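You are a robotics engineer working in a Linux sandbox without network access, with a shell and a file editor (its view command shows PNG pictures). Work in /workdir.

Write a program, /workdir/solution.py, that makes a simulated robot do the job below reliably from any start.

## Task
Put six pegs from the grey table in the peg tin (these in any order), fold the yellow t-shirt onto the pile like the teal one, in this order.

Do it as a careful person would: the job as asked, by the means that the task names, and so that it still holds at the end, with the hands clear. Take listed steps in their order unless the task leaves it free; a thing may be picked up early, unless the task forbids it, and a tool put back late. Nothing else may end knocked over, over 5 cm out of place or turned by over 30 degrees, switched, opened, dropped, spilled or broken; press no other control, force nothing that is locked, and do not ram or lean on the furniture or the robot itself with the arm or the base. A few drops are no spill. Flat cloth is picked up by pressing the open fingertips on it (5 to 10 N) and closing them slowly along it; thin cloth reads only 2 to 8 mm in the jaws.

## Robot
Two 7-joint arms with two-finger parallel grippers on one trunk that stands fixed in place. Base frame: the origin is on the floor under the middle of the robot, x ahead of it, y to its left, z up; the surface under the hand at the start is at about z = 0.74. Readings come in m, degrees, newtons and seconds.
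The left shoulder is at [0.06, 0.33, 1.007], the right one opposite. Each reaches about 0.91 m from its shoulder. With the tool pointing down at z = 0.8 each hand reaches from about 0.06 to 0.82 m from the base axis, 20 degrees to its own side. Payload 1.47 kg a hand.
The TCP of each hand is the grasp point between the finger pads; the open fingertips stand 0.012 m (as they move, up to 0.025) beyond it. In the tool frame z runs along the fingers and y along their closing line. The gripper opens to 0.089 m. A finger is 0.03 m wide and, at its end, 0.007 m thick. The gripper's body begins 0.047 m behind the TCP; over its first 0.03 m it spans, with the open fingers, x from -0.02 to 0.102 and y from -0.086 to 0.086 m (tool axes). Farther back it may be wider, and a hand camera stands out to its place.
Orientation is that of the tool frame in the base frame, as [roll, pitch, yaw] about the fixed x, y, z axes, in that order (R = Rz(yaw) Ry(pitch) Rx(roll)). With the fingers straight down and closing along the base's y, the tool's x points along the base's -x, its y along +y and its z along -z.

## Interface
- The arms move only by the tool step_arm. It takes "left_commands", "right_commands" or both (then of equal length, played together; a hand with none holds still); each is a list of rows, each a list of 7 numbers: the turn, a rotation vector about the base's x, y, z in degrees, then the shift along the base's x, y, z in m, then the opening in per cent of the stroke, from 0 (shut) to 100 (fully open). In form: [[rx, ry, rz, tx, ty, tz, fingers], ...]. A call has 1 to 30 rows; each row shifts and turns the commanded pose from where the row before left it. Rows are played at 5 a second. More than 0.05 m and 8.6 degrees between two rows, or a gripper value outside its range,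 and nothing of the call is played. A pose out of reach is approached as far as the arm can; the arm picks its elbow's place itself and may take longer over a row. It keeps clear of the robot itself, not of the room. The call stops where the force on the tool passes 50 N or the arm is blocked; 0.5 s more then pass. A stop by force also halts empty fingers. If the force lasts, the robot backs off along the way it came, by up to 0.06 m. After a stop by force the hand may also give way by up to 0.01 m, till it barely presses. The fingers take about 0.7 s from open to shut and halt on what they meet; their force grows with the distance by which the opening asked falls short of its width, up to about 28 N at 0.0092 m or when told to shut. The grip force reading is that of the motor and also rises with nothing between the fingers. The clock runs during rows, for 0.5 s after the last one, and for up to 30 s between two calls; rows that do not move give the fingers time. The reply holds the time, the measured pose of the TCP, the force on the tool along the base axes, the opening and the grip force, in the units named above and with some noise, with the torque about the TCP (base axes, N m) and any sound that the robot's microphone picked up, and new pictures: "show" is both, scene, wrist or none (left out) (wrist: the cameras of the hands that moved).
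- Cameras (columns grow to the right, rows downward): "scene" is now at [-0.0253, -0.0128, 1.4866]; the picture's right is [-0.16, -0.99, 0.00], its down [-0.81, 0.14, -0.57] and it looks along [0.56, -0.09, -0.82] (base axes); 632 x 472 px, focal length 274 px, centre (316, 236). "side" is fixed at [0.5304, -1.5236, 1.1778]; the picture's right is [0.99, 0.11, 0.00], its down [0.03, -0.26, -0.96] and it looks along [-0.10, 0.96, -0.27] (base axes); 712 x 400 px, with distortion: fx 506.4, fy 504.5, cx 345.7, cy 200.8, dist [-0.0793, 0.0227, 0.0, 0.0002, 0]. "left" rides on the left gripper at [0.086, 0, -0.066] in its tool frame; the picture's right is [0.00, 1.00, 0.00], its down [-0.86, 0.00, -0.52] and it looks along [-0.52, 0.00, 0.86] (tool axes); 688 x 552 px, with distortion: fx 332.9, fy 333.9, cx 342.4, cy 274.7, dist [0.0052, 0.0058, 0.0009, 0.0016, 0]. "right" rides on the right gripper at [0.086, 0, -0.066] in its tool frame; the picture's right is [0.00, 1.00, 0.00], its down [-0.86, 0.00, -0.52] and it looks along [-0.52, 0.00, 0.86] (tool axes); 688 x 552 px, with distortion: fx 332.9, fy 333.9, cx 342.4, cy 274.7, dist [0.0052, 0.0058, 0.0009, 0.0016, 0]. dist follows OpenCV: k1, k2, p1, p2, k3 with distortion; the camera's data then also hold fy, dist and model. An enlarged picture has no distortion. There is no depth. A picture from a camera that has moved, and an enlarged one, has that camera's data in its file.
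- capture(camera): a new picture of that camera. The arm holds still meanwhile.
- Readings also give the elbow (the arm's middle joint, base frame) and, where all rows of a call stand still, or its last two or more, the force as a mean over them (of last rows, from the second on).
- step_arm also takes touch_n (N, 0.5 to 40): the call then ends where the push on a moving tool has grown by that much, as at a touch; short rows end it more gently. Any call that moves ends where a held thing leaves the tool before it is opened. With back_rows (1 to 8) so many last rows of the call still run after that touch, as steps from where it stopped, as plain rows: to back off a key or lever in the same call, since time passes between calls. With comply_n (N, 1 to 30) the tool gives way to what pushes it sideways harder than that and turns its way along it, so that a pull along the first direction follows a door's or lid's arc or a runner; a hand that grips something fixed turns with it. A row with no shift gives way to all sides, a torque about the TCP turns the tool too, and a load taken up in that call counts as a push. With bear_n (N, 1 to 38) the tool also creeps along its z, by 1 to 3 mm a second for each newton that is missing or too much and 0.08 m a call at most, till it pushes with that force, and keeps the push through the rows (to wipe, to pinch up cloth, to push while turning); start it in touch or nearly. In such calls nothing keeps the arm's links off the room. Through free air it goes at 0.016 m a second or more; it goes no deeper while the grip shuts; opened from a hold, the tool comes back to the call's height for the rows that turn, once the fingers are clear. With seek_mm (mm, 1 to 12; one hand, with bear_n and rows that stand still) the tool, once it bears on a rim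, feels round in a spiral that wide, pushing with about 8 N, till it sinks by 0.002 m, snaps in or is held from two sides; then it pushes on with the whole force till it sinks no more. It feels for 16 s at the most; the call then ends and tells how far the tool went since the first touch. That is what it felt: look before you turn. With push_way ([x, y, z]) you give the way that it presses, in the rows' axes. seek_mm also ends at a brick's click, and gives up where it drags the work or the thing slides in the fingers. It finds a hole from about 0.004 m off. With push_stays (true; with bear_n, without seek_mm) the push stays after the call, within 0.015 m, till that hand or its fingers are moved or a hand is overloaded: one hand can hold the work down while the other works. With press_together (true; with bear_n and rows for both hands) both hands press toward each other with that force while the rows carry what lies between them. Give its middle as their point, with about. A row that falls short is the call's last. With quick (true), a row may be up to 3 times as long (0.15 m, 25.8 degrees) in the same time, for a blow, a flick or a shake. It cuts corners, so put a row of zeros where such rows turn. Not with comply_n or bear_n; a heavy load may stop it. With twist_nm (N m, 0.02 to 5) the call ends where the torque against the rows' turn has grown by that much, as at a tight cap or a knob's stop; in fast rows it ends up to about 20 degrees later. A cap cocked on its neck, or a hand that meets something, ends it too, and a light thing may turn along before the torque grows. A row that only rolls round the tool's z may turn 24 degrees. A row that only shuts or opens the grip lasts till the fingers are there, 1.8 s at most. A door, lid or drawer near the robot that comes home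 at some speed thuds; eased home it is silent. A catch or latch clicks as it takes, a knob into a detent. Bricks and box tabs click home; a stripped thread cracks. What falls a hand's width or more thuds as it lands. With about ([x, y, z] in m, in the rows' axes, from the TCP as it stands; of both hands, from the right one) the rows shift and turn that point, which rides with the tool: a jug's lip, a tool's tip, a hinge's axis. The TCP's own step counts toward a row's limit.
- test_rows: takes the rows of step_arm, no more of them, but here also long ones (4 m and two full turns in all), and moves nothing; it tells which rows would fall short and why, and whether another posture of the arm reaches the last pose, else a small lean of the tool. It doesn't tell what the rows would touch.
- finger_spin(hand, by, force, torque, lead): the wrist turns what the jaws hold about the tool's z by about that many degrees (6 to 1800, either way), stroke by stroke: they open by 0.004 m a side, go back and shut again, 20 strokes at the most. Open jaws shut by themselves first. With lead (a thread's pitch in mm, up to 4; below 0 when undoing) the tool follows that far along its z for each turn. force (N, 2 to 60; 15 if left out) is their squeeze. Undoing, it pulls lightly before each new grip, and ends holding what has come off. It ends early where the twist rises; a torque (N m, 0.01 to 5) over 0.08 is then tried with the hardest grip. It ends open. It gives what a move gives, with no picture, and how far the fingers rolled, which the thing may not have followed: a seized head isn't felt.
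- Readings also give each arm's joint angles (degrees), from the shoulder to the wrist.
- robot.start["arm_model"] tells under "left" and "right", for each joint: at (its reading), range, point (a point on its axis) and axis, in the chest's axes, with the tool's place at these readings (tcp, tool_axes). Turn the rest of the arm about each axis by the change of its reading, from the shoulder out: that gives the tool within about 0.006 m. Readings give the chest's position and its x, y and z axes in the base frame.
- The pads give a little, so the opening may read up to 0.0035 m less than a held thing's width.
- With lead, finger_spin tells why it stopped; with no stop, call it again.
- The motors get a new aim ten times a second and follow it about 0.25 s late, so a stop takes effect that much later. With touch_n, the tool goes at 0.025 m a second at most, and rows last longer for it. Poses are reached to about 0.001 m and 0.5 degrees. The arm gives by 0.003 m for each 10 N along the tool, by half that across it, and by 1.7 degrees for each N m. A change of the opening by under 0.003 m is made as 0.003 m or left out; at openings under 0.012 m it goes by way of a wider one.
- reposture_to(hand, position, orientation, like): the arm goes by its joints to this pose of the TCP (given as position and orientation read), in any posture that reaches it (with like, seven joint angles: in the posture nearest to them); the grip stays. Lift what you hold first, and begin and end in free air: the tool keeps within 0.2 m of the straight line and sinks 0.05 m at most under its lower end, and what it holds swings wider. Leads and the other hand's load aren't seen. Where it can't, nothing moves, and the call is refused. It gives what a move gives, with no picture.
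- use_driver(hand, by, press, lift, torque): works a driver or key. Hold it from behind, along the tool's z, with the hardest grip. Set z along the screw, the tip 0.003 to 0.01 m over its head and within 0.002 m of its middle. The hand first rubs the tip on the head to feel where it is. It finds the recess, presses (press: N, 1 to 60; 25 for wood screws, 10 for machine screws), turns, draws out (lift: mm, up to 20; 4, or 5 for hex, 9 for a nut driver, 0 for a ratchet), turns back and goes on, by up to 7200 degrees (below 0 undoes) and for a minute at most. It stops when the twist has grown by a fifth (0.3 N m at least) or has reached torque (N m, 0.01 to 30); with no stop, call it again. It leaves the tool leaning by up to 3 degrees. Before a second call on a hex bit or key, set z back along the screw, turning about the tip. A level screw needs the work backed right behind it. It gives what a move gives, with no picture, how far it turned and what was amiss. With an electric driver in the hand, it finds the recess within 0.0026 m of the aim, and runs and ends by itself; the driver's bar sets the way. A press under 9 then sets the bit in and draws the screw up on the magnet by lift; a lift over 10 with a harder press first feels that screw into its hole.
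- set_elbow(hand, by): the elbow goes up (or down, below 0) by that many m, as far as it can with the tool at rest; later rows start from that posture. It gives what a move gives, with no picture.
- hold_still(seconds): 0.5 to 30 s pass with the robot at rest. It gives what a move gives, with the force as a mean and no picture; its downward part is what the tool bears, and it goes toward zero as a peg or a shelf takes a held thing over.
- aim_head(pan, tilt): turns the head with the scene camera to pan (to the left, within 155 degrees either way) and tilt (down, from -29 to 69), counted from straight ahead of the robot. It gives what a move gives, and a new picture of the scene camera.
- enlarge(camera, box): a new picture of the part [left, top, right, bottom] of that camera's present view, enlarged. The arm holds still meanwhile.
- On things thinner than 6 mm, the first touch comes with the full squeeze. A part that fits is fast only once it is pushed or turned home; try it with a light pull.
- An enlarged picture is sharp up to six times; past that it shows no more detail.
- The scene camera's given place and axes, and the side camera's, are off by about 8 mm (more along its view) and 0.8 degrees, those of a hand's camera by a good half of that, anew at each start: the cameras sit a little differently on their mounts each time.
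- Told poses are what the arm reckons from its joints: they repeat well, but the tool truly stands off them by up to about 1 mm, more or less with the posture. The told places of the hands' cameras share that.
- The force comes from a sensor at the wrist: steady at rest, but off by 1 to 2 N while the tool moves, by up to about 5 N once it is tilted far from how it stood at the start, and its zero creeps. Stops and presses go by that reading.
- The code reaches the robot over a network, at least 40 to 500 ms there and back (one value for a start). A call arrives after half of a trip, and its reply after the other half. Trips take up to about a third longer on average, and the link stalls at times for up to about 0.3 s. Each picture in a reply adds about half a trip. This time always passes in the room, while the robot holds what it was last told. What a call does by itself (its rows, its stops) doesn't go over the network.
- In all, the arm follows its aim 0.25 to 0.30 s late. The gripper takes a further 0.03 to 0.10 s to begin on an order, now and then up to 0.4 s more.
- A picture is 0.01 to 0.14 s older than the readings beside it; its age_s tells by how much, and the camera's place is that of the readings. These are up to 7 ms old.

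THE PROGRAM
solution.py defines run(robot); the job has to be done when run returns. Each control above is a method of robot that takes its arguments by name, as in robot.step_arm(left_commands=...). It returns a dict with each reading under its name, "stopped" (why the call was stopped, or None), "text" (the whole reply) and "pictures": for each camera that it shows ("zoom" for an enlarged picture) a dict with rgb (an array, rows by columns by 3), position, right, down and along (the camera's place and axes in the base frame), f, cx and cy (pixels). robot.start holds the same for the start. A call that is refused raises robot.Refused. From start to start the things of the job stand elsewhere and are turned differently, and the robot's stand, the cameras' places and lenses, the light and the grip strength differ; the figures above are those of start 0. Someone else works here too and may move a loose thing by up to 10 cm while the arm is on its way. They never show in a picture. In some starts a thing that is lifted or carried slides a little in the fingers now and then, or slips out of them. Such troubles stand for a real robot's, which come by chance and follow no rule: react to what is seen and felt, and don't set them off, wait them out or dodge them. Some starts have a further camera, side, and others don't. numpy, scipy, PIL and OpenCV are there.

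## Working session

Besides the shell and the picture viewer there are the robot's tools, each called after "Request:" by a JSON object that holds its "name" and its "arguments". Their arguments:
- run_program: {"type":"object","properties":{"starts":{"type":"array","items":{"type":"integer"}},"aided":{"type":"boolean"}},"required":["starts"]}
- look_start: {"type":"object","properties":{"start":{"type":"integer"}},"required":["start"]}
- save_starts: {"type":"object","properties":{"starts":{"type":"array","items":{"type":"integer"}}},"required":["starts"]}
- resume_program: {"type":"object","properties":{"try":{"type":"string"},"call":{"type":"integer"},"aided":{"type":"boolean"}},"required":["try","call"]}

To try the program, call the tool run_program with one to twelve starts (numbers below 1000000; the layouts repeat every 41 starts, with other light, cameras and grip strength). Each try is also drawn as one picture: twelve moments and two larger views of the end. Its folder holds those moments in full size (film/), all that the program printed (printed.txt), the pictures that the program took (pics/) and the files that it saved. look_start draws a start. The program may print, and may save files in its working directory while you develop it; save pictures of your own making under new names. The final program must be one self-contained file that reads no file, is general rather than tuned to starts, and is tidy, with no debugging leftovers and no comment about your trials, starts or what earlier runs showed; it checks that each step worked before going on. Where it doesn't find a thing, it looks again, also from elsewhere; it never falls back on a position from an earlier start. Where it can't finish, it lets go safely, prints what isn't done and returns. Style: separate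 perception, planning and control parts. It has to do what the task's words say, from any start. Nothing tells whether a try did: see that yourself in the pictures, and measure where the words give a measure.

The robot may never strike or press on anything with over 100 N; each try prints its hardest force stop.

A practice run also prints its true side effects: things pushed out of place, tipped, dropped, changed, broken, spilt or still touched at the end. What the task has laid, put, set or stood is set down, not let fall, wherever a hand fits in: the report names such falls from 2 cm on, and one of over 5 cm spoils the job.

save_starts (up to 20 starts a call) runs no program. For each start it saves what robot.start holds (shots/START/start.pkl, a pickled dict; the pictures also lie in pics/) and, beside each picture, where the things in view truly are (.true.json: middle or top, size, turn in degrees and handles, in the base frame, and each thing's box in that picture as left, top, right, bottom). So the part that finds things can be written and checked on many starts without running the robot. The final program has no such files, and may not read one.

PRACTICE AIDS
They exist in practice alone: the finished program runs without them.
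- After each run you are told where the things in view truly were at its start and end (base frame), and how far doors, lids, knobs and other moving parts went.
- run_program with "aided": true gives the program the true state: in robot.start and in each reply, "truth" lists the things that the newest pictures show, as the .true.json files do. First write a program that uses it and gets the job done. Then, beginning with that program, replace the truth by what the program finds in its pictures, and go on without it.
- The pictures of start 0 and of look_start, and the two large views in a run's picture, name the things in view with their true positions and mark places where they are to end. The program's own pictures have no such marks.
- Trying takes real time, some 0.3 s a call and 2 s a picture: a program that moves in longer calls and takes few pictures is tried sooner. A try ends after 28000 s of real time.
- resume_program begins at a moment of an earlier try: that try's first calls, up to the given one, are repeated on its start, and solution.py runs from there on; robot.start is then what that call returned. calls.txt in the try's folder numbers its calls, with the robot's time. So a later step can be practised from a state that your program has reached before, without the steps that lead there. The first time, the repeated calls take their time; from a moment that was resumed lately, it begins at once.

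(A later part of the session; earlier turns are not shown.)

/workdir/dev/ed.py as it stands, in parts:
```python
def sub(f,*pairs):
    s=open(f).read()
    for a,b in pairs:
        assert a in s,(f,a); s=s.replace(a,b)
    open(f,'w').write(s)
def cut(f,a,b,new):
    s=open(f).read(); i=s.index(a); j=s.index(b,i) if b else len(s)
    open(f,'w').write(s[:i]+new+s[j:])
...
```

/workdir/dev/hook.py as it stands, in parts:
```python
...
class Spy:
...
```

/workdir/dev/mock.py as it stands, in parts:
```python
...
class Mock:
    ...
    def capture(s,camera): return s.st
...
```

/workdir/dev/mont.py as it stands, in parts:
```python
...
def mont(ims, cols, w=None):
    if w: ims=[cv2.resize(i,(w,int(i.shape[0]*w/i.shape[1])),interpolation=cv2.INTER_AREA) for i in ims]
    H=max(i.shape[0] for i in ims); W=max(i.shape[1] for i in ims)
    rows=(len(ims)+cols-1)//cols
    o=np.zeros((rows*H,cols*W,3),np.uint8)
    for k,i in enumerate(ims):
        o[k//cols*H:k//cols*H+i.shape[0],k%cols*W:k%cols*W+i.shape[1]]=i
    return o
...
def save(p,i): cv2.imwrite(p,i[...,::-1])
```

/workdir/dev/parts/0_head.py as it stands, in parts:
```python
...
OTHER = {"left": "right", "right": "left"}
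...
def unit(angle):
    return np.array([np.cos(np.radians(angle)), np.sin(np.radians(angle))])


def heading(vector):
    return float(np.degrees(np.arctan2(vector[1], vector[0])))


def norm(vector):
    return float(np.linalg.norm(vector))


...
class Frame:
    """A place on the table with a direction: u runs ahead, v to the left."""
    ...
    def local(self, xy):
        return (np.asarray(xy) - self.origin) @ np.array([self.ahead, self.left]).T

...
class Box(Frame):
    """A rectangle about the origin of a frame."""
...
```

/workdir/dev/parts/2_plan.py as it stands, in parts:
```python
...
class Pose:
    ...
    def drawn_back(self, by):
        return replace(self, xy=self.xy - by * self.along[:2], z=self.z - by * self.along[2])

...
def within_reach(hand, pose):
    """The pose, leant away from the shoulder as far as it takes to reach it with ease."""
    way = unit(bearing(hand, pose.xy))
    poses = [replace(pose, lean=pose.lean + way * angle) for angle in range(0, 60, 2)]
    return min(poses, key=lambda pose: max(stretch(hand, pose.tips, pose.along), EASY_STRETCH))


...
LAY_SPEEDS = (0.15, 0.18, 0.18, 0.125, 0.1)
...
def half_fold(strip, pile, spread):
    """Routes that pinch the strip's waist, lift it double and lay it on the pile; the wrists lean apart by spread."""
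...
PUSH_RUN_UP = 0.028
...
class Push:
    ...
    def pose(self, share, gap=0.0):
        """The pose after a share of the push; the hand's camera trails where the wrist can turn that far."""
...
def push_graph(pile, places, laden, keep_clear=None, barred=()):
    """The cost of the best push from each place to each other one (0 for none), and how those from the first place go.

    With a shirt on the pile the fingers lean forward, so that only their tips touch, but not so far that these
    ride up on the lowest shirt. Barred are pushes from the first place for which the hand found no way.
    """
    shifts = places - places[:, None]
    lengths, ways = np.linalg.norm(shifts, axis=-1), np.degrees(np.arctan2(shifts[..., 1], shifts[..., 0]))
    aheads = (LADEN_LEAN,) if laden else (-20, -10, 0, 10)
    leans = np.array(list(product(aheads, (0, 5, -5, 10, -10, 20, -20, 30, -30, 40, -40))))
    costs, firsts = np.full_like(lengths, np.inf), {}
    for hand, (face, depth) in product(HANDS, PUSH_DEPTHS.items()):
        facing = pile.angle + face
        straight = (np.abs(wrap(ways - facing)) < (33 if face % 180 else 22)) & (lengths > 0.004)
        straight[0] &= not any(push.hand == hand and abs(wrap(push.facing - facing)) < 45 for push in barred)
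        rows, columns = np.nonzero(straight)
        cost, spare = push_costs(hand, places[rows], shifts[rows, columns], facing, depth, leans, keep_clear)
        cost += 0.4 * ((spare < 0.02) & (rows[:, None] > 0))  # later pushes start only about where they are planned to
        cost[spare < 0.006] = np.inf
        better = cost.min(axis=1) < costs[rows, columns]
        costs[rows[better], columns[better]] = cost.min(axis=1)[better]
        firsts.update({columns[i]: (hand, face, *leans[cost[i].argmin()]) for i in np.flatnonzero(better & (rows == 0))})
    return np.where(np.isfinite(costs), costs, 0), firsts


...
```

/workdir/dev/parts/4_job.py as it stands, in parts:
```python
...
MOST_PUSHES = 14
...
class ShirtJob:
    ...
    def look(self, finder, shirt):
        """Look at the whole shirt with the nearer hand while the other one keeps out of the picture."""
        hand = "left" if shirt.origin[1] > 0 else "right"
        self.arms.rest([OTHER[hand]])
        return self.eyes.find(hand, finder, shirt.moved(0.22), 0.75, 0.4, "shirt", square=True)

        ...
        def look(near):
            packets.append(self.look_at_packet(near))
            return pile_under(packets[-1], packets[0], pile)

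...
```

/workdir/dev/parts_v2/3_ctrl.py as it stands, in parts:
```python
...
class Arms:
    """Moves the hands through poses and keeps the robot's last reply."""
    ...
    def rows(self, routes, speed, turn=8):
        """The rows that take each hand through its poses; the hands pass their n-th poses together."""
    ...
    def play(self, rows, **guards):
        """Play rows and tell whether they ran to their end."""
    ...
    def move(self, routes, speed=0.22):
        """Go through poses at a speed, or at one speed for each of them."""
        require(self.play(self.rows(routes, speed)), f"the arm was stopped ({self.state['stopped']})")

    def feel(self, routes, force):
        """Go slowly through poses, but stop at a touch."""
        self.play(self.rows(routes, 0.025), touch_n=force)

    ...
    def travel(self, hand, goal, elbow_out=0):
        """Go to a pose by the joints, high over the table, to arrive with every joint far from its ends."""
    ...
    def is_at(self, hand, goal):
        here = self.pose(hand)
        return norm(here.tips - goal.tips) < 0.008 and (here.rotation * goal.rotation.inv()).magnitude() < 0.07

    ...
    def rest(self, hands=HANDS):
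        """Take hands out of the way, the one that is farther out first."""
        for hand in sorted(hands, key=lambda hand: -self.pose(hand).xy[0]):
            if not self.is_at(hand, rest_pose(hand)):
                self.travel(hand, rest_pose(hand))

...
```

```bash
cd /workdir/dev; cat parts/4_job.py; cat hook.py x2.py build.sh
```

```text
# ------------------------------------------------------------------- the job

ROOM = Box(np.array([0.65, 0.0]), 0.0, 1.0, 1.8)  # all that the hands can get at
MOST_PUSHES = 14


def around(xy, size, angle=0.0):
    return Box(xy, angle, size, size)


class Eyes:
    """Takes pictures with the head and with the hands."""

    def __init__(self, robot, arms):
        self.robot, self.arms = robot, arms
        self.mounts = {camera: np.zeros(6) for camera in (*HANDS, "scene")}

    def hand_view(self, hand):
        return View(self.arms.picture(hand), self.mounts[hand])

    def head_view(self, pan=0, tilt=48):
        return View(self.robot.aim_head(pan=pan, tilt=tilt)["pictures"]["scene"], self.mounts["scene"])

    def enlarged(self, view, window):
        """A sharper picture of a window in the head's view."""
        height, width = view.picture["rgb"].shape[:2]
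        columns, rows = view.pixels(window.corners, 0.0)
        box = np.clip([columns.min(), rows.min() - 10, columns.max(), rows.max()], 0, [width, height] * 2)
        reply = self.robot.enlarge(camera="scene", box=[int(edge) for edge in box])
        return View(reply["pictures"]["zoom"], self.mounts["scene"])

    def find(self, hand, finder, near, size, distance, name, square=False):
        """Look with a hand at a thing near a frame's origin, from further places if need be."""
        for u, v, higher, twist in ((0, 0, 0, 0), (0, 0, 0.08, 20), (0, 0.1, 0.1, -30), (0, -0.1, 0.1, 30), (0.1, 0, 0.1, 0),
                                    (-0.1, 0, 0.1, 0)):
            xy = near.at(u, v)
            twist += square * (near.angle - bearing(hand, xy))
            pose = view_pose(hand, xy, distance + higher, twist, 10)
            self.arms.travel(hand, pose.opened(STROKE) if self.arms.asked[hand] else pose)
            found = finder(self.hand_view(hand), around(near.origin, size, near.angle))
            if found is not None:
                return found
        raise Trouble(f"the {name} is not to be found")

    def calibrate(self, hand, shirt):
        """Learn how a hand's camera sits from three views of the shirt's print and weave."""
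        middle = shirt.at(0.22)
        across = unit(bearing(hand, middle) + 90 * SIDE[hand])
        for _ in range(2):
            pictures = []
            for way, distance, lean in ((-1, 0.25, 0), (0, 0.17, 28), (1, 0.25, 0)):
                self.arms.travel(hand, view_pose(hand, middle + 0.08 * way * across, distance, 90 * way * SIDE[hand], lean))
                pictures.append(self.arms.picture(hand))
            mount = calibrate(pictures, around(middle, 0.6))
            if mount is not None:
                self.mounts[hand] = mount
                return
            middle = shirt.at(0.17)


@dataclass
class Things:
    """Where the things of the job were last seen; the shirt's frame is at the middle of its hem."""
    shirt: Frame
    tin: Box
    pile: Box


def survey(arms, eyes):
    """Find the shirt, the tin and the pile with the head, then measure them with the hands."""
    arms.rest()
    found, views = {}, {}
    finders = {"shirt": find_shirt, "tin": find_tin, "pile": find_pile}
    for pan, tilt in ((0, 48), (25, 40), (-25, 40), (0, 32), (0, 60)):
        view = eyes.head_view(pan, tilt)
        for v in (0.0, 0.4, -0.4):
            if len(found) < len(finders):
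                window = replace(ROOM.moved(v=v), width=0.9)
                close = eyes.enlarged(view, window)
                for name in finders.keys() - found.keys():
                    thing = finders[name](close, window)
                    if thing is not None:
                        found[name], views[name] = thing, close
        if len(found) == len(finders):
            break
    missing = [name for name in finders if name not in found]
    require(not missing, f"the {' and the '.join(missing)} cannot be seen")
    things = Things(**found)
    eyes.calibrate("right", things.shirt)
    things.pile = eyes.find("right", find_pile, things.pile, 0.55, 0.27, "pile")
    arms.rest()
    eyes.calibrate("left", things.shirt)
    things.shirt = eyes.find("left", find_shirt, things.shirt.moved(0.22), 0.75, 0.4, "shirt", square=True)
    things.tin = eyes.find("left", find_tin, things.tin, 0.5, 0.25, "tin")
    eyes.mounts["scene"] = align([(views[name], found[name].origin, getattr(things, name).origin, z)
                                  for name, z in (("shirt", 0.0), ("tin", 0.03), ("pile", 0.03))])
    return things


class PegJob:
    """Puts the pegs in the tin; the right hand leaves its pegs where the left one reaches them."""

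    def __init__(self, arms, eyes, things):
        self.arms, self.eyes, self.things = arms, eyes, things
        self.pegs, self.lookalikes, self.count = [], [], 0

    def run(self):
        for _ in range(6):
            self.pegs = self.loose_pegs()
            if not self.pegs and self.count < PEG_COUNT:
                self.pegs = self.search()
            if not self.pegs:
                break
            while self.pegs:
                self.pegs.sort(key=lambda peg: abs(peg.origin[1] - self.things.tin.origin[1]))
                self.put_away(self.pegs.pop(0))
        require(self.count >= PEG_COUNT, f"only {self.count} of the pegs were put in the tin")

    def pegs_in(self, view, window):
        """The pegs in a view that lie on the table and not in the tin."""
        return [peg for peg in find_pegs(view, window, self.things.shirt)
                if self.things.tin.distance(peg.origin) > 0 and self.things.shirt.local(peg.origin)[0] > -0.04]

    def loose_pegs(self):
        self.arms.rest()
        view, pegs = self.eyes.head_view(), []
        for v in (0.42, -0.02, -0.52):
            window = Box(self.things.shirt.at(0.27, v), self.things.shirt.angle, 0.8, 0.66)
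            pegs += [peg for peg in self.pegs_in(self.eyes.enlarged(view, window), window)
                     if all(other.distance(peg.origin) > 0.003 for other in pegs + self.lookalikes)]
        return pegs

    def search(self):
        """Go over the table with the hands' cameras till a peg shows."""
        for hand, u, v in product(HANDS, (0.1, 0.4), (0.15, 0.5)):
            xy = self.things.shirt.at(u, v * SIDE[hand])
            self.arms.rest([OTHER[hand]])
            self.arms.travel(hand, view_pose(hand, xy, 0.3))
            pegs = self.pegs_in(self.eyes.hand_view(hand), around(xy, 0.7))
            if pegs:
                return pegs
        return []

    def obstacles(self):
        return [(self.things.tin, TIN_HEIGHT), (self.things.pile, PILE_HEIGHT)] + [(peg, PEG_WIDTH) for peg in self.pegs]

    def put_away(self, peg):
        slopes = {"left": slope_of(tin_pose(self.things.tin, self.count, 0)), "right": 0}
        hand, grasp = self.pick_up(peg, slopes)
        if hand == "right":
            peg = place_between_hands(self.things.shirt, {**slopes, hand: slope_of(grasp)}, self.obstacles())
            pose = peg_pose(hand, peg, slope_of(grasp))[1]
            if self.carry(hand, pose.raised(0.05)) and self.set_down(hand, pose, 0.015):
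                hand, grasp = self.pick_up(peg, {"left": slopes["left"]})
        if hand == "left":
            self.lay_in_tin(slope_of(grasp))
            self.count += int(self.things.tin.distance(self.arms.pose(hand).xy) < 0)

    def holds(self, hand):
        return 0.007 < self.arms.opening(hand) < 0.022 and self.arms.asked[hand] == 0

    def pick_up(self, peg, slopes):
        """Look at a peg from just above it and take it; gives the hand and the pose of the grasp, or None for both."""
        for _ in range(4):
            ways = {hand: grasp_pose(hand, peg, slope, self.obstacles()) for hand, slope in slopes.items()}
            costs = {hand: way[0] + 2 * (hand == "right") for hand, way in ways.items() if way}
            if not costs:
                break
            hand = min(costs, key=costs.get)
            self.arms.rest([OTHER[hand]])
            self.arms.travel(hand, within_reach(hand, ways[hand][1].drawn_back(0.11)))
            view = self.eyes.hand_view(hand)
            seen = self.pegs_in(view, around(peg.origin, 0.4))
            seen.sort(key=lambda other: norm(other.origin - peg.origin))
            if not seen or norm(seen[0].origin - peg.origin) > 0.13:
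                self.lookalikes.append(peg)
                break
            moved, peg = norm(seen[0].origin - peg.origin), seen[0]
            obstacles = self.obstacles()[:2] + [(other, PEG_WIDTH) for other in seen[1:]]
            way = grasp_pose(hand, peg, slopes[hand], obstacles, 0.003 * lies_by_cloth(view, peg))
            if moved < 0.035 and way and self.grasp(hand, way[1]):
                return hand, way[1]
        return None, None

    def grasp(self, hand, pose):
        arms = self.arms
        arms.move({hand: [within_reach(hand, pose.raised(0.06)), pose.raised(0.018)]})
        arms.feel({hand: [pose]}, 4)
        if arms.pose(hand).z < pose.z + 0.003:
            arms.fingers(hand, 0.0)
        if self.holds(hand):
            return True
        arms.fingers(hand, pose.opening)
        arms.move({hand: [within_reach(hand, pose.raised(0.06))]})
        return False

    def carry(self, hand, pose):
        """Take the held peg to a pose, low over the table; tell whether it is still held."""
        try:
            self.arms.glide(hand, pose.opened(None), CARRY_HEIGHT + corner_drop(norm(pose.lean)))
            if not self.arms.is_at(hand, pose):
                self.arms.travel(hand, pose.opened(None))
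        except Trouble:
            if self.holds(hand):
                raise
        return self.holds(hand)

    def lay_in_tin(self, slope):
        stayed = False
        for _ in range(3):
            pose = tin_pose(self.things.tin, self.count, slope)
            if not self.carry("left", within_reach("left", pose.raised(CARRY_HEIGHT))):
                return
            if stayed or tin_is_at(self.eyes.hand_view("left"), self.things.tin):
                self.set_down("left", pose, 0.04)
                return
            tin = self.eyes.find("left", find_tin, self.things.tin, 0.5, 0.22, "tin")
            stayed, self.things.tin = norm(tin.origin - self.things.tin.origin) < 0.01, tin
        raise Trouble("the tin does not stay in its place")

    def set_down(self, hand, pose, margin):
        """Lower the peg till it lies, feeling for the last stretch; tell whether it was held to the end."""
        arms = self.arms
        if arms.play(arms.rows({hand: [pose.opened(None).raised(margin)]}, 0.15)):
            arms.feel({hand: [pose.opened(None)]}, 2.5)
        held, here = self.holds(hand), arms.pose(hand)
        require(not held or here.z < pose.z + margin + 0.003, "a peg could not be set down")
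        arms.fingers(hand, RELEASE_OPENING)
        arms.move({hand: [here.raised(0.015), within_reach(hand, replace(here, z=0.1))]}, (0.08, 0.2))
        return held


class ShirtJob:
    """Folds both sides of the shirt under, doubles it and lays it on the pile.

    The last step takes both hands, so the pile is slid to where the left one reaches it and then slid back.
    """

    def __init__(self, arms, eyes, things):
        self.arms, self.eyes, self.things = arms, eyes, things

    def run(self):
        strip = self.fold_sides()
        self.arms.rest(["left"])
        home = self.look_at_pile(self.things.pile)
        pile = self.slide(home, partial(fetching_push, home, strip), self.look_at_pile)
        try:
            self.fold_onto(laying_place(pile, home), strip)
        except Trouble:
            self.arms.let_go()
            self.slide(self.look_at_pile(pile), partial(returning_push, home, strip, False), self.look_at_pile)
            raise
        self.return_pile(pile, home, strip)

    def look(self, finder, shirt):
        """Look at the whole shirt with the nearer hand while the other one keeps out of the picture."""
        hand = "left" if shirt.origin[1] > 0 else "right"
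        self.arms.rest([OTHER[hand]])
        return self.eyes.find(hand, finder, shirt.moved(0.22), 0.75, 0.4, "shirt", square=True)

    def look_at_pile(self, near):
        return self.eyes.find("right", find_pile, near, 0.55, 0.27, "pile")

    def look_at_packet(self, near):
        return self.eyes.find("right", find_packet, near, 0.5, 0.3, "folded shirt", square=True)

    def fold_sides(self):
        """Make a strip of the shirt, folding a side anew where it stands out; gives the frame at the middle of its hem."""
        shirt = self.look(find_shirt, self.things.shirt)
        for side, drag, other_half in ((1, 0.02, SHIRT_WIDTH / 2), (-1, 0.0, FOLDED_WIDTH / 2)):
            for _ in range(3):
                self.fold_side(fold_line(shirt, side), side, drag)
                cloth = self.look(find_cloth, shirt)
                shirt = shirt_by_side(cloth, shirt, -side, other_half)
                if overhang(cloth, fold_line(shirt, side), side) < 0.02:
                    break
            else:
                raise Trouble("a side of the shirt does not stay folded")
        return strip_frame(cloth, shirt)

    def take_hold(self, options, opening):
        """Pinch the shirt for the first set of routes that the arms can follow."""
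        self.arms.rest()
        for routes in options:
            ready = {hand: within_reach(hand, route[0].raised(0.05)).opened(opening) for hand, route in routes.items()}
            for hand, pose in ready.items():
                self.arms.travel(hand, pose, elbow_out=60)
            if all(self.arms.is_at(hand, pose) for hand, pose in ready.items()) and self.arms.can_follow(routes):
                self.arms.pinch({hand: route[0] for hand, route in routes.items()}, opening)
                return routes
            self.arms.rest()
        raise Trouble("the arms cannot make the fold")

    def fold_side(self, line, side, drag):
        routes = self.take_hold(side_folds(line, side, drag), 0.036)
        if not self.arms.play(self.arms.rows({hand: route[1:] for hand, route in routes.items()}, SIDE_FOLD_SPEEDS)):
            self.arms.feel({hand: route[-1:] for hand, route in routes.items()}, 5)
        self.arms.release_cloth({hand: self.arms.pose(hand).raised(0.003) for hand in routes}, 0.015 * side * line.left)
        self.arms.rest()

    def fold_onto(self, pile, strip):
        routes = self.take_hold([half_fold(strip, pile, spread) for spread in (8, 13, 18)], 0.048)
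        self.arms.move({hand: route[1:5] for hand, route in routes.items()})
        self.arms.move({hand: route[5:] for hand, route in routes.items()}, LAY_SPEEDS)
        self.arms.release_cloth({hand: route[-1] for hand, route in routes.items()}, -0.02 * pile.ahead)
        self.arms.move({hand: [above(hand, self.arms.pose(hand), TRAVEL_HEIGHT)] for hand in HANDS})
        self.arms.rest(["left"])

    def push(self, push):
        """Make a push, as far as it goes lightly; tell whether the hand found its way to the pile."""
        arms, hand, start = self.arms, push.hand, push.pose(0, PUSH_RUN_UP)
        ready = within_reach(hand, start.drawn_back(0.11))
        arms.rest([OTHER[hand]])
        arms.travel(hand, ready)
        if arms.is_at(hand, ready):
            arms.move({hand: [within_reach(hand, start.drawn_back(0.02)), start]}, (0.2, 0.1))
        arrived = arms.is_at(hand, start)
        if arrived:
            arms.feel({hand: [push.pose(0, 0.002), push.pose(1)]}, 13)
            here = arms.pose(hand)
            clear = replace(here, xy=here.xy - 0.015 * unit(push.facing), z=here.z + 0.008)
            arms.play(arms.rows({hand: [clear, within_reach(hand, clear.drawn_back(0.11))]}, (0.1, 0.2)))
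        arms.rest(["left"])
        return arrived

    def slide(self, pile, plan, look):
        """Push the pile and look again for as long as the plan has a push for it; gives where it is then."""
        barred = []
        for _ in range(MOST_PUSHES):
            push = plan(pile, barred)
            if not push:
                break
            if self.push(push):
                pile, barred = look(replace(pile, origin=pile.origin + push.shift)), []
            else:
                barred.append(push)
        return pile

    def return_pile(self, pile, home, strip):
        """Slide the pile home; it is hidden now, but the shirt rides on it and shows where it is."""
        packets = [self.look_at_packet(pile)]

        def look(near):
            packets.append(self.look_at_packet(near))
            return pile_under(packets[-1], packets[0], pile)

        goal = home.moved(*(packets[0].local(pile.origin) - CREEP * pile.local(home.origin)))
        end = self.slide(pile, partial(returning_push, goal, strip, True), look)
        require(norm(end.origin - home.origin) < 0.04, "the pile is not back in its place")
        require(lies_neatly(packets[-1], end), "the shirt does not lie neatly on the pile")


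def run(robot):
    arms = Arms(robot)
    eyes = Eyes(robot, arms)
    to_do = {"put the pegs in the tin": PegJob, "fold the shirt onto the pile": ShirtJob}
    try:
        things = survey(arms, eyes)
        for name, job in list(to_do.items()):
            job(arms, eyes, things).run()
            del to_do[name]
    except (Trouble, robot.Refused) as trouble:
        print(f"Not done: {', '.join(to_do)}; {trouble}.")
    try:
        arms.let_go()
    except (Trouble, robot.Refused) as trouble:
        print(f"The hands are not clear: {trouble}.")


# ---- development hooks
import time as _time, json as _json, traceback as _tb
_LOG = open("log.txt", "w")
_T0 = _time.time()
def note(*a): print(*a, file=_LOG, flush=True)
def fmt(b):
    if b is None: return None
    if isinstance(b, Pose): return f"P({b.xy[0]:.3f},{b.xy[1]:.3f},{b.z:.3f} y{b.yaw:.0f} l{b.lean[0]:.0f},{b.lean[1]:.0f} o{b.opening})"
    if isinstance(b, Push): return f"Push({b.hand[0]} c{fmt(b.contact)} s{fmt(b.shift)} f{b.facing:.0f} l{b.ahead},{b.aside} o{b.opening:.3f})"
    if isinstance(b, Box): return f"B({b.origin[0]:.3f},{b.origin[1]:.3f} a{b.angle:.1f} {b.length:.3f}x{b.width:.3f})"
    if isinstance(b, Frame): return f"F({b.origin[0]:.3f},{b.origin[1]:.3f} a{b.angle:.1f})"
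    if isinstance(b, (list, tuple)): return "[" + ",".join(str(fmt(x)) for x in b) + "]"
    if isinstance(b, dict): return "{" + ",".join(f"{k}:{fmt(x)}" for k, x in b.items()) + "}"
    if isinstance(b, np.ndarray): return str(b.round(4).tolist()) if b.size < 9 else f"arr{b.shape}"
    if isinstance(b, float): return f"{b:.4g}"
    if isinstance(b, (str, int, bool, np.bool_)): return str(b)
    return "_"
TRUTH = {}
class Spy:
    def __init__(s, r): s.r, s.start, s.Refused, s.n = r, r.start, r.Refused, 0
    def __getattr__(s, name):
        def call(**k):
            s.n += 1
            try: out = getattr(s.r, name)(**k)
            except Exception as e:
                note("  REFUSED", name, e); raise
            if name == "step_arm":
                line = f"  #{s.n} t{out['time_s']:.0f} r{_time.time()-_T0:.0f} {[x for x in k if 'commands' not in x] or ''}"
                for h in HANDS:
                    if h + "_commands" in k:
                        a = Arms.__new__(Arms); a.state = out
                        line += f" {h[0]}{len(k[h+'_commands'])} {fmt(replace(a.pose(h), opening=out[h+'_opening']))} F{out[h+'_ft_force']} q{np.round(out[h+'_joint angles']).astype(int).tolist()}".replace(", ", ",")
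                note(line)
            if name in ("step_arm", "test_rows"):
                for l in out["text"].split("\n"):
                    if not l.startswith(("time_s", "left_", "right_", "chest", "head pan", "left joints", "right joints")): note("   TEXT", l[:330])
            if name == "reposture_to": note(f"  #{s.n} t{out['time_s']:.0f} r{_time.time()-_T0:.0f} REPOSTURE", k["hand"], np.round(out[k["hand"] + "_joint angles"]).astype(int).tolist(), out["stopped"])
            if name in ("capture", "enlarge", "aim_head"):
                t = out.get("truth") or []
                t = t["things"] if isinstance(t, dict) else t
                TRUTH.clear(); TRUTH.update({x["name"]: x for x in t})
                note(f"  #{s.n} PIC {name} {k}", "; ".join(f"{x['name'][-12:]} {(x.get('centre') or x.get('top'))} {x.get('yaw', '')}" for x in t if name == "capture" and x["name"] != "peg" and "mailer" not in x["name"]))
                if name == "capture" and "yellow t-shirt" in TRUTH and TRUTH["yellow t-shirt"].get("lies_open", 1) < 0.97: note("   SHIRT", _json.dumps(TRUTH["yellow t-shirt"]))
            return out
        return call
def _trace(owner, name, f):
    def g(*a, **k):
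        out = f(*a, **k)
        note(name, fmt([x for x in a[:2 if name == 'find_pegs' else 9] if fmt(x) != "_" and name != 'calibrate']), "->", fmt(out))
        return out
    if owner is None: globals()[name] = g
    else: setattr(owner, name, g)
for _n in "find_pegs find_tin find_pile find_shirt calibrate tin_is_at place_between_hands find_packet plan_push align shirt_by_side overhang lies_neatly laying_place pile_under strip_frame".split():
    if _n in globals(): _trace(None, _n, globals()[_n])
for _n in "pick_up grasp set_down loose_pegs search".split(): _trace(PegJob, _n, getattr(PegJob, _n))
for _n in "fold_side fold_onto push return_pile".split(): _trace(ShirtJob, _n, getattr(ShirtJob, _n))
_run = run
def run(robot):
    robot = Spy(robot)
    try: _run(robot)
    except Exception:
        note(_tb.format_exc()); print("CRASH")
    note("END")
#!/bin/bash
# build.sh [tail]: with no tail, the clean program
cd /workdir/dev
if [ -n "$1" ]; then cat parts/*.py hook.py $1 > ../solution.py; else cat parts/*.py > ../solution.py; fi
python3 -m py_compile ../solution.py && wc -l ../solution.py; rm -rf ../__pycache__
```

```bash
cd /workdir/dev; cat ed.py hc.py ev.py; grep SHIRT ../runs/015_start222/log.txt | tail -1 | cut -c1-1500; cat ../runs/015_start222/calls.txt | wc -l; grep -n "fold_onto\|fold_side\|strip_frame\|laying" ../runs/015_start222/log.txt
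```

```text
def sub(f,*pairs):
    s=open(f).read()
    for a,b in pairs:
        assert a in s,(f,a); s=s.replace(a,b)
    open(f,'w').write(s)
def cut(f,a,b,new):
    s=open(f).read(); i=s.index(a); j=s.index(b,i) if b else len(s)
    open(f,'w').write(s[:i]+new+s[j:])
H,V,W,P,C,J=['/workdir/dev/parts/'+n for n in ('0_head.py','1_perc.py','1_percb.py','2_plan.py','3_ctrl.py','4_job.py')]
import sys,re,json,glob
exec(open('/workdir/dev/parts/0_head.py').read())
num=r'(-?[\d.]+)'
def box(txt):
    g=[float(x or 0) for x in re.search(rf'[BF]\({num},{num} a{num}(?: {num}x{num})?',txt).groups()]
    return Box(np.array(g[:2]),*g[2:])
mm=lambda a:str(np.round(1000*np.array(a)).astype(int).tolist()).replace(' ','')
for pre in sys.argv[1:]:
  for run in sorted(glob.glob(f'/workdir/runs/{pre}_start*')):
    t=open(run+'/log.txt').read(); out=[run[-12:]]
    for pat in ('^strip_frame.*-> F.*$','^find_packet.*-> B.*$'):
        m=re.search(pat,t,re.M)
        if not m: continue
        b=box(m[0].split('->')[1]); j=json.loads(list(re.finditer(r'SHIRT (.*)',t[:m.start()]))[-1][1])
        key=[k for k in j if 'own' in k or 'marks' in k][0]
        c=np.array(j[key]); out.append(mm(np.column_stack([b.local(c[:,:2]),c[:,2]-.74])[:2]))
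        out.append('a%.0f'%b.angle)
        if 'strip' in pat: s=b
        else: out.append('d'+mm(b.origin-s.at(.205)))
    print(*out)
"""ev.py run which starts... : plan views of strip (s), first packet (p), last packet (e) with the true teal outline"""
import sys,re,json,glob
for f in sorted(glob.glob('/workdir/dev/parts/[01]*.py')): exec(open(f).read())
from cam import load
from lg import pics
from mont import *
pre,which,cols=sys.argv[1],sys.argv[2],int(sys.argv[3]); ims=[]
S=sys.argv[4:] or [r.split('start')[1] for r in sorted(glob.glob(f'/workdir/runs/{pre}_start*'))]
num=r'(-?[\d.]+)'
def box(txt):
    m=re.search(rf'[BF]\({num},{num} a{num}(?: {num}x{num})?',txt); g=[float(x or 0) for x in m.groups()]
    return Box(np.array(g[:2]),*g[2:])
for s in S:
    run=f'/workdir/runs/{pre}_start{s}'; t,P=pics(run)
    mounts=[np.array(eval(l.split('-> ')[-1])) for l in t.split('\n') if l.startswith('calibrate') and not l.endswith('None')]
    M=dict(zip(('right','left'),mounts))
    for w in which:
        pat={'s':'^strip_frame.*-> F.*$','h':'^shirt_by_side.*-> F.*$'}.get(w,'^find_packet.*-> B.*$')
        ms=list(re.finditer(pat,t,re.M))
        if not ms: continue
        m=ms[0 if w=='p' else -1]; b=box(m[0].split('->')[1])
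        pm=list(re.finditer(r'#(\d+) PIC.*',t[:m.start()]))[-1]; f=P[int(pm[1])]
        v=View(load(f),M.get(f.split('_')[-1][:-4],np.zeros(6)))
        if w in 'sh':
            win=Box(b.at(0.22),b.angle,0.5,0.3 if w=='s' else 0.56); pl=Plan(v,win,0.006,0.0014); im=pl.rgb.copy(); lines=[Box(b.at(0.2225),b.angle,0.445,0.189)]
        else:
            lines=[]
            for n in ('teal','blue'):
                q=re.search(n+rf' t-shirt \[{num}, {num}, \S+ {num}',pm[0])
                if q: lines.append(Box(np.array([float(q[1]),float(q[2])]),float(q[3])+90,0.229,0.189))
            win=replace(lines[0] if lines else b,length=0.3,width=0.28); pl=Plan(v,win,0.058,0.001); im=pl.rgb.copy()
            sj=re.search(r'SHIRT (.*)',t[pm.end():m.end()])
            if sj and lines:
                j=json.loads(sj[1]); L=lines[0].local
                ye=pl.xy[brightest_patch(pl,is_yellow(pl),0.02)]; lo,hi=np.percentile(L(ye),[0.1,99.9],axis=0)
                mm=lambda a:np.round(1000*np.array(a)).astype(int).tolist()
                print(s,w,'over near,far,right,left',mm([-lo[0]-.1145,hi[0]-.1145,-lo[1]-.0945,hi[1]-.0945]),'corners',mm(L(np.array(j['corners'])[:,:2])),'neck',mm(L(j['neck'][:2])),'top',j['top_z'],'blue',mm(L(lines[-1].origin)),round(lines[-1].angle-lines[0].angle))
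        for l,c in zip(lines,((0,255,255),(60,60,255))):
            pts=(win.local(l.corners)+win.size/2)/pl.cell
            cv2.polylines(im,[np.int32(pts[:,::-1].round())],True,c,1)
        im=np.ascontiguousarray(im[::-1,::-1]); cv2.putText(im,f'{s}{w}',(3,14),0,0.5,(255,0,255),1); ims.append(im)
save('/workdir/dev/m0.png',mont(ims,cols))
   SHIRT {"name": "yellow t-shirt", "centre": [0.63, -0.466, 0.796], "corners": [[0.528, -0.538, 0.797], [0.736, -0.556, 0.785], [0.768, -0.413, 0.779], [0.542, -0.375, 0.798]], "top_z": 0.822, "own_corners": [[0.724, -0.434, 0.795], [0.691, -0.582, 0.801], [0.7, -0.432, 0.804], [0.66, -0.498, 0.786]], "lies_open": 0.29, "neck": [0.753, -0.468, 0.782]}
273
222:fold_side [F(0.348,0.037 a-1.6),1,0.02] -> None
243:fold_side [F(0.349,-0.112 a-1.0),-1,0] -> None
250:strip_frame [arr(72454, 2),F(0.347,-0.025 a-5.1)] -> F(0.348,-0.022 a-3.1)
281:laying_place [B(0.578,-0.237 a-7.3 0.214x0.177),B(0.643,-0.475 a-5.3 0.214x0.177)] -> B(0.574,-0.223 a-7.3 0.214x0.177)
295:fold_onto [B(0.574,-0.223 a-7.3 0.214x0.177),F(0.348,-0.022 a-3.1)] -> None
```

```bash
cd /workdir/dev; sed -n 281,302p ../runs/015_start222/log.txt | cut -c1-420; sed -n 205,222p ../runs/015_start222/calls.txt | cut -c1-150; python3 hc.py 015; ls ../runs/015_start222 ../runs/015_start222/pics | head -30
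```

```text
laying_place [B(0.578,-0.237 a-7.3 0.214x0.177),B(0.643,-0.475 a-5.3 0.214x0.177)] -> B(0.574,-0.223 a-7.3 0.214x0.177)
  #225 t413 r1062 REPOSTURE right [-40, -30, -2, 132, -1, 78, -101] None
  #226 t418 r1071 REPOSTURE left [-10, 28, 47, 98, -15, 59, 127] None
  #227 t419 r1072  l3 P(0.555,0.026,0.055 y87 l-1,-8 o0.0483) F[-0.9,-0.5,0.7] q[-7,36,41,104,-22,46,130]
  #228 t425 r1078 REPOSTURE right [-22, 20, 50, 108, -10, 55, 124] None
  #229 t426 r1081  r3 P(0.549,-0.093,0.055 y-93 l1,8 o0.0477) F[0.3,0.3,0.4] q[-16,30,43,114,-19,41,129]
   TEXT every row is in reach
  #231 t428 r1091  l4 P(0.555,0.027,0.005 y87 l-1,-8 o0.0483) F[-0.7,-0.3,1.5] q[-4,41,37,105,-25,40,131] r4 P(0.549,-0.093,0.005 y-93 l0,8 o0.0477) F[0.5,-0.1,0.6] q[-14,36,39,115,-24,36,132]
  #232 t436 r1278 ['bear_n'] l8 P(0.557,0.025,0.005 y87 l-0,-8 o0.0063) F[-0.9,0.2,7.5] q[-4,41,37,104,-25,40,131] r8 P(0.552,-0.092,0.005 y-93 l1,8 o0.0075) F[1.5,-0.1,8.0] q[-13,36,38,114,-24,35,132]
  #233 t439 r1394  l13 P(0.719,-0.181,0.299 y83 l29,-31 o0.006) F[-0.3,-1.0,0.0] q[17,51,38,54,-28,41,130] r13 P(0.702,-0.301,0.298 y-97 l4,8 o0.0069) F[0.0,0.9,-0.4] q[-22,38,40,57,-16,86,107]
  #234 t443 r1496  l14 P(0.491,-0.151,0.059 y83 l-1,-8 o0.0051) F[-0.1,-0.2,1.7] q[17,46,38,87,-26,52,144] r14 P(0.476,-0.272,0.058 y-97 l1,8 o0.0069) F[1.2,-0.2,0.7] q[-43,5,48,140,7,34,96]
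  #235 t445 r1528  l4 P(0.471,-0.150,0.098 y83 l-1,-8 o0.0273) F[-0.8,-0.3,0.5] q[16,40,40,90,-23,54,144] r4 P(0.455,-0.268,0.098 y-97 l1,8 o0.0267) F[0.5,0.1,0.0] q[-43,-8,48,142,20,43,87]
  #236 t446 r1531  l2 P(0.470,-0.149,0.159 y83 l-1,-8 o0.0273) F[-1.0,-0.1,0.2] q[15,36,43,86,-20,62,142] r2 P(0.455,-0.268,0.160 y-97 l1,8 o0.0267) F[0.5,0.2,-0.4] q[-45,-17,47,137,25,57,84]
  #237 t451 r1539 REPOSTURE left [-40, -30, -2, 132, -1, 78, -102] None
fold_onto [B(0.574,-0.223 a-7.3 0.214x0.177),F(0.348,-0.022 a-3.1)] -> None
  #238 t454 r1544 REPOSTURE right [-18, 3, 26, 99, -1, 68, 16] None
  #239 t456 r1546  r1 P(0.595,-0.255,0.307 y-7 l10,2 o0.0888) F[0.1,0.0,-0.3] q[-18,3,26,99,-1,68,16]
  #241 PIC capture {'camera': 'right'} peg tin [0.726, 0.335, 0.744] 120.0; llow t-shirt [0.565, -0.221, 0.796] ; teal t-shirt [0.577, -0.236, 0.771] -98.0; blue t-shirt [0.586, -0.241, 0.75] -98.0
   SHIRT {"name": "yellow t-shirt", "centre": [0.565, -0.221, 0.796], "corners": [[0.463, -0.291, 0.797], [0.669, -0.312, 0.786], [0.688, -0.152, 0.781], [0.478, -0.129, 0.797]], "top_z": 0.821, "own_corners": [[0.659, -0.189, 0.797], [0.624, -0.332, 0.808], [0.635, -0.187, 0.805], [0.594, -0.253, 0.786]], "lies_open": 0.29, "neck": [0.686, -0.224, 0.783]}
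find_packet [B(0.578,-0.237 a-7.3 0.500x0.500)] -> B(0.578,-0.233 a-13.3 0.237x0.207)
plan_push [B(0.578,-0.237 a-7.3 0.214x0.177),arr(220, 2),arr(220,),-5.326,True,None,[]] -> Push(r c[0.5528, -0.1439] s[0.0388, -0.1449] f-95 l13,0 o0.078)
  #242 t460 r1552 REPOSTURE right [35, 26, -4, 89, -9, 73, -50] None
205 366.6 s reposture_to
206 367.7 s step_arm
207 369.2 s step_arm
208 375.9 s step_arm
209 378.0 s step_arm
210 380.3 s step_arm
211 381.6 s step_arm
212 384.8 s reposture_to
213 385.9 s hold_still
214 386.1 s capture
215 389.9 s reposture_to
216 391.2 s step_arm
217 392.8 s step_arm
218 400.2 s step_arm
219 402.6 s step_arm
220 403.9 s step_arm
221 406.4 s reposture_to
222 407.5 s step_arm
015_start209
015_start212 [[1,23,2],[12,-32,2]] a0 [[81,45,49],[61,-43,45]] a2 d[13,-215]
015_start214 [[-3,24,2],[8,-32,2]] a-1 [[69,24,49],[72,-34,49]] a-13 d[-29,-272]
015_start217 [[-1,29,2],[5,-35,2]] a-1 [[66,32,53],[73,-45,45]] a1 d[-123,-221]
015_start218
015_start221 [[-2,29,2],[7,-42,2]] a-2 [[78,38,49],[65,-66,48]] a-10 d[104,-206]
015_start222 [[-3,26,3],[3,-26,1]] a-3 [[69,61,57],[68,-86,68]] a-13 d[25,-200]
015_start225 [[1,27,2],[9,-31,2]] a-0 [[71,43,44],[71,-79,53]] a-23 d[-96,-282]
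015_start228 [[3,25,2],[6,-41,1]] a-2 [[81,49,53],[74,-64,46]] a-3 d[-68,-189]
015_start231 [[-2,36,2],[16,-48,1]] a-2 [[76,72,50],[58,-81,47]] a6 d[-83,-200]
015_start237 [[-7,28,2],[-5,-26,2]] a-0 [[69,32,62],[83,-70,46]] a-4 d[62,-245]
015_start242
../runs/015_start222:
calls.txt
film
film.png
log.txt
pics
printed.txt
solution.py

../runs/015_start222/pics:
000_left.json
000_left.png
000_right.json
000_right.png
000_scene.json
000_scene.png
000_side.json
000_side.png
004_scene.json
004_scene.png
005_zoom.json
005_zoom.png
006_zoom.json
006_zoom.png
007_zoom.json
007_zoom.png
011_right.json
011_right.png
015_right.json
015_right.png
```

```bash
cd /workdir/dev; cat > e8.py <<'EOF'
from ed import *
cut(J,'    def push(self, push):','    def return_pile','''    def push(self, push):
        """Make a push, as far as it goes lightly; gives the share of it that was made."""
        arms, hand, start = self.arms, push.hand, push.pose(0, PUSH_RUN_UP)
        ready, share = within_reach(hand, start.drawn_back(0.11)), 0.0
        arms.rest([OTHER[hand]])
        arms.travel(hand, ready)
        if arms.is_at(hand, ready):
            arms.move({hand: [within_reach(hand, start.drawn_back(0.02)), start]}, (0.2, 0.1))
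        if arms.is_at(hand, start):
            arms.feel({hand: [push.pose(0, 0.002), push.pose(1)]}, 13)
            here = arms.pose(hand)
            share = max(np.dot(here.xy - push.pose(0).xy, push.shift) / norm(push.shift) ** 2, 0.0)
            clear = replace(here, xy=here.xy - 0.015 * unit(push.facing), z=here.z + 0.008)
            arms.play(arms.rows({hand: [clear, within_reach(hand, clear.drawn_back(0.11))]}, (0.1, 0.2)))
        arms.rest(["left"])
        return share

    def slide(self, pile, plan, look):
        """Push the pile and look again for as long as the plan has a push for it; gives where it is then."""
        barred = []
        for _ in range(MOST_PUSHES):
            push = plan(pile, barred)
            if not push:
                break
            before, share = pile, self.push(push)
            if share:
                pile = look(replace(pile, origin=pile.origin + share * push.shift))
            barred = barred + [push] if norm(pile.origin - before.origin) < 0.004 else []
        return pile

''')
sub(P,('Barred are pushes from the first place for which the hand found no way.','Barred are pushes from the first place that were tried in vain.'))
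EOF
python3 e8.py
cat > x3.py <<'EOF'

import re as _re
def hemlog(tag, robot, fr):
    out = robot.r.capture(camera="scene")
    t = out.get("truth") or []
    t = t["things"] if isinstance(t, dict) else t
    j = [x for x in t if x["name"] == "yellow t-shirt"]
    if not j: print(tag, "no truth"); return
    c = np.array(j[0]["own_corners"] + [j[0]["neck"]])
    print(tag, str(np.round(1000 * np.column_stack([fr.local(c[:, :2]), c[:, 2] - .74])).astype(int).tolist()).replace(" ", ""))
def run(robot):
    robot = Spy(robot)
    arms = Arms(robot); arms.asked = {"left": 0.0, "right": 0.0}
    pile, strip = Box(np.array([0.574, -0.223]), -7.3, .214, .177), Frame(np.array([0.348, -0.022]), -3.1)
    routes = half_fold(strip, pile, 8)
    def mid(): return Frame((arms.pose("left").xy + arms.pose("right").xy) / 2, heading(arms.pose("left").xy - arms.pose("right").xy) - 90)
    hemlog("pinch", robot, mid())
    for i in range(1, len(routes["left"])):
        arms.move({h: r[i:i + 1] for h, r in routes.items()}, 0.22 if i < 5 else LAY_SPEEDS[i - 5])
        hemlog(f"p{i}", robot, mid())
        if i in (3, 4): 
            robot.r.capture(camera="left"); robot.r.capture(camera="right")
            if "side" in robot.start["pictures"] or 1:
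                try: robot.r.capture(camera="side")
                except Exception: pass
EOF
./build.sh x3.py; sed -n 230,236p ../runs/015_start222/calls.txt; ls ../runs | tail -30 | tr '\n' ' '
```

```text
1437 ../solution.py
230 426.3 s test_rows
231 427.8 s step_arm
232 435.7 s step_arm
233 439.3 s step_arm
234 443.0 s step_arm
235 444.6 s step_arm
236 445.8 s step_arm
012_start160 012_start161 012_start163 013_start135 013_start138 013_start145 014_start168 014_start175 014_start176 014_start179 014_start180 014_start184 014_start186 014_start187 014_start190 014_start192 014_start196 014_start201 015_start209 015_start212 015_start214 015_start217 015_start218 015_start221 015_start222 015_start225 015_start228 015_start231 015_start237 015_start242 
```

Request:
{"name": "resume_program", "arguments": {"try": "015_start222", "call": 232, "aided": true}}

```text
start 222: the program ran to its end; ended at 456 s after 25 calls; force stops 0; side effects: tee pile was pushed out of place; line tee is still touched; picture: runs/016_start222/film.png
truly, at the start (base frame, m): peg middle [0.414, -0.478, 0.748], turned 164.0 degrees; peg tin top [0.726, 0.335, 0.744], turned 120.0 degrees; peg middle [0.462, 0.277, 0.748], turned -38.0 degrees; peg middle [0.405, -0.64, 0.748], turned 66.0 degrees; peg middle [0.469, -0.251, 0.748], turned 15.0 degrees; peg middle [0.46, 0.449, 0.748], turned -131.0 degrees; peg middle [0.663, 0.477, 0.748], turned -17.0 degrees; yellow t-shirt middle [0.576, -0.055, 0.742], its own corners (two of the hem, then the upper outer ends) [[0.344, 0.112, 0.742], [0.345, -0.221, 0.742], [0.691, -0.307, 0.743], [0.691, 0.198, 0.743]], the middle of its top edge [0.779, -0.055, 0.742], 100% lying open; peg tin middle [0.726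, 0.335, 0.765], turned 120.0 degrees; folded teal t-shirt middle [0.643, -0.473, 0.771], turned -95.0 degrees
truly, at the end (base frame, m): peg middle [0.725, 0.391, 0.752], turned 1.0 degrees; peg tin top [0.726, 0.335, 0.744], turned 120.0 degrees; peg middle [0.728, 0.28, 0.752], turned -179.0 degrees; peg middle [0.727, 0.346, 0.752], turned 2.0 degrees; peg middle [0.726, 0.361, 0.752], turned 2.0 degrees; peg middle [0.73, 0.299, 0.752], turned -179.0 degrees; peg middle [0.73, 0.316, 0.752], turned -179.0 degrees; yellow t-shirt middle [0.564, -0.221, 0.796], its own corners (two of the hem, then the upper outer ends) [[0.661, -0.187, 0.794], [0.621, -0.323, 0.819], [0.63, -0.18, 0.808], [0.598, -0.25, 0.791]], the middle of its top edge [0.684, -0.224, 0.783], 27% lying open; folded teal t-shirt middle [0.577, -0.236, 0.771], turned -98.0 degrees; folded blue t-shirt middle [0.586, -0.241, 0.75], turned -98.0 degrees
truly, parts that move: blue mailer left inner wall turns from 90 (shut) to 0 (open) degrees: 0 at the start, 0 to 0 on the way, 0 at the end; blue mailer left wall top turns from 90 (shut) to 0 (open) degrees: 0 at the start, 0 to 0 on the way, 0 at the end; blue mailer left outer wall turns from 90 (shut) to 0 (open) degrees: -0 at the start, -0 to -0 on the way, -0 at the end; blue mailer left front ear turns from 90 (shut) to 0 (open) degrees: -0 at the start, -0 to -0 on the way, -0 at the end; blue mailer left back ear turns from 90 (shut) to 0 (open) degrees: 0 at the start, 0 to 0 on the way, 0 at the end; blue mailer left lid wing turns from 90 (shut) to 0 (open) degrees: 0 at the start, 0 to 0 on the way, 0 at the end
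pinch [[-189,38,3],[-183,-28,1],[124,38,5],[125,-27,1],[205,12,2]]
p1 [[-181,31,2],[-175,-33,1],[117,38,5],[119,-28,1],[198,12,2]]
p2 [[-12,58,67],[-6,-72,70],[4,46,122],[-11,-34,125],[46,12,60]]
p3 [[-12,56,109],[-9,-70,112],[5,47,164],[-14,-33,167],[47,14,103]]
p4 [[-3,30,113],[-13,-67,114],[11,42,168],[-18,-33,177],[41,-1,114]]
p5 [[1,33,67],[-11,-68,68],[14,43,121],[-18,-33,130],[46,4,68]]
p6 [[68,37,37],[51,-92,47],[53,45,62],[2,-22,55],[76,14,2]]
p7 [[153,40,45],[128,-97,68],[129,47,67],[87,-23,52],[172,13,12]]
p8 [[168,43,55],[148,-96,77],[140,49,69],[110,-25,49],[199,13,36]]
p9 [[172,49,54],[152,-91,79],[141,52,68],[119,-22,51],[200,16,43]]
```

```bash
cd /workdir/dev; ls ../runs/016_start222/pics | tr '\n' ' '; cat mont.py
```

```text
275_scene.json 275_scene.png 277_scene.json 277_scene.png 279_scene.json 279_scene.png 281_scene.json 281_scene.png 282_left.json 282_left.png 283_right.json 283_right.png 284_side.json 284_side.png 286_scene.json 286_scene.png 287_left.json 287_left.png 288_right.json 288_right.png 289_side.json 289_side.png 291_scene.json 291_scene.png 293_scene.json 293_scene.png 295_scene.json 295_scene.png 297_scene.json 297_scene.png 299_scene.json 299_scene.png import sys, pickle, numpy as np, cv2
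def mont(ims, cols, w=None):
    if w: ims=[cv2.resize(i,(w,int(i.shape[0]*w/i.shape[1])),interpolation=cv2.INTER_AREA) for i in ims]
    H=max(i.shape[0] for i in ims); W=max(i.shape[1] for i in ims)
    rows=(len(ims)+cols-1)//cols
    o=np.zeros((rows*H,cols*W,3),np.uint8)
    for k,i in enumerate(ims):
        o[k//cols*H:k//cols*H+i.shape[0],k%cols*W:k%cols*W+i.shape[1]]=i
    return o
def lab(i,t):
    i=np.ascontiguousarray(i).copy(); cv2.putText(i,str(t),(5,25),0,0.8,(255,0,255),2); return i
def save(p,i): cv2.imwrite(p,i[...,::-1])
```

```bash
cd /workdir/dev; python3 - <<'EOF'
from mont import *
R='/workdir/runs/016_start222/pics/'
ims=[]
for n,b in (('284_side',(200,40,520,300)),('289_side',(200,40,520,300)),('287_left',None),('288_right',None),('286_scene',(250,100,520,320)),('295_scene',(250,100,520,320))):
    i=cv2.imread(R+n+'.png')[...,::-1]
    if b: i=i[b[1]:b[3],b[0]:b[2]]
    ims.append(cv2.resize(i,(440,360),interpolation=cv2.INTER_CUBIC))
save('m0.png',mont(ims,3))
EOF
```

```text
(no output)
```

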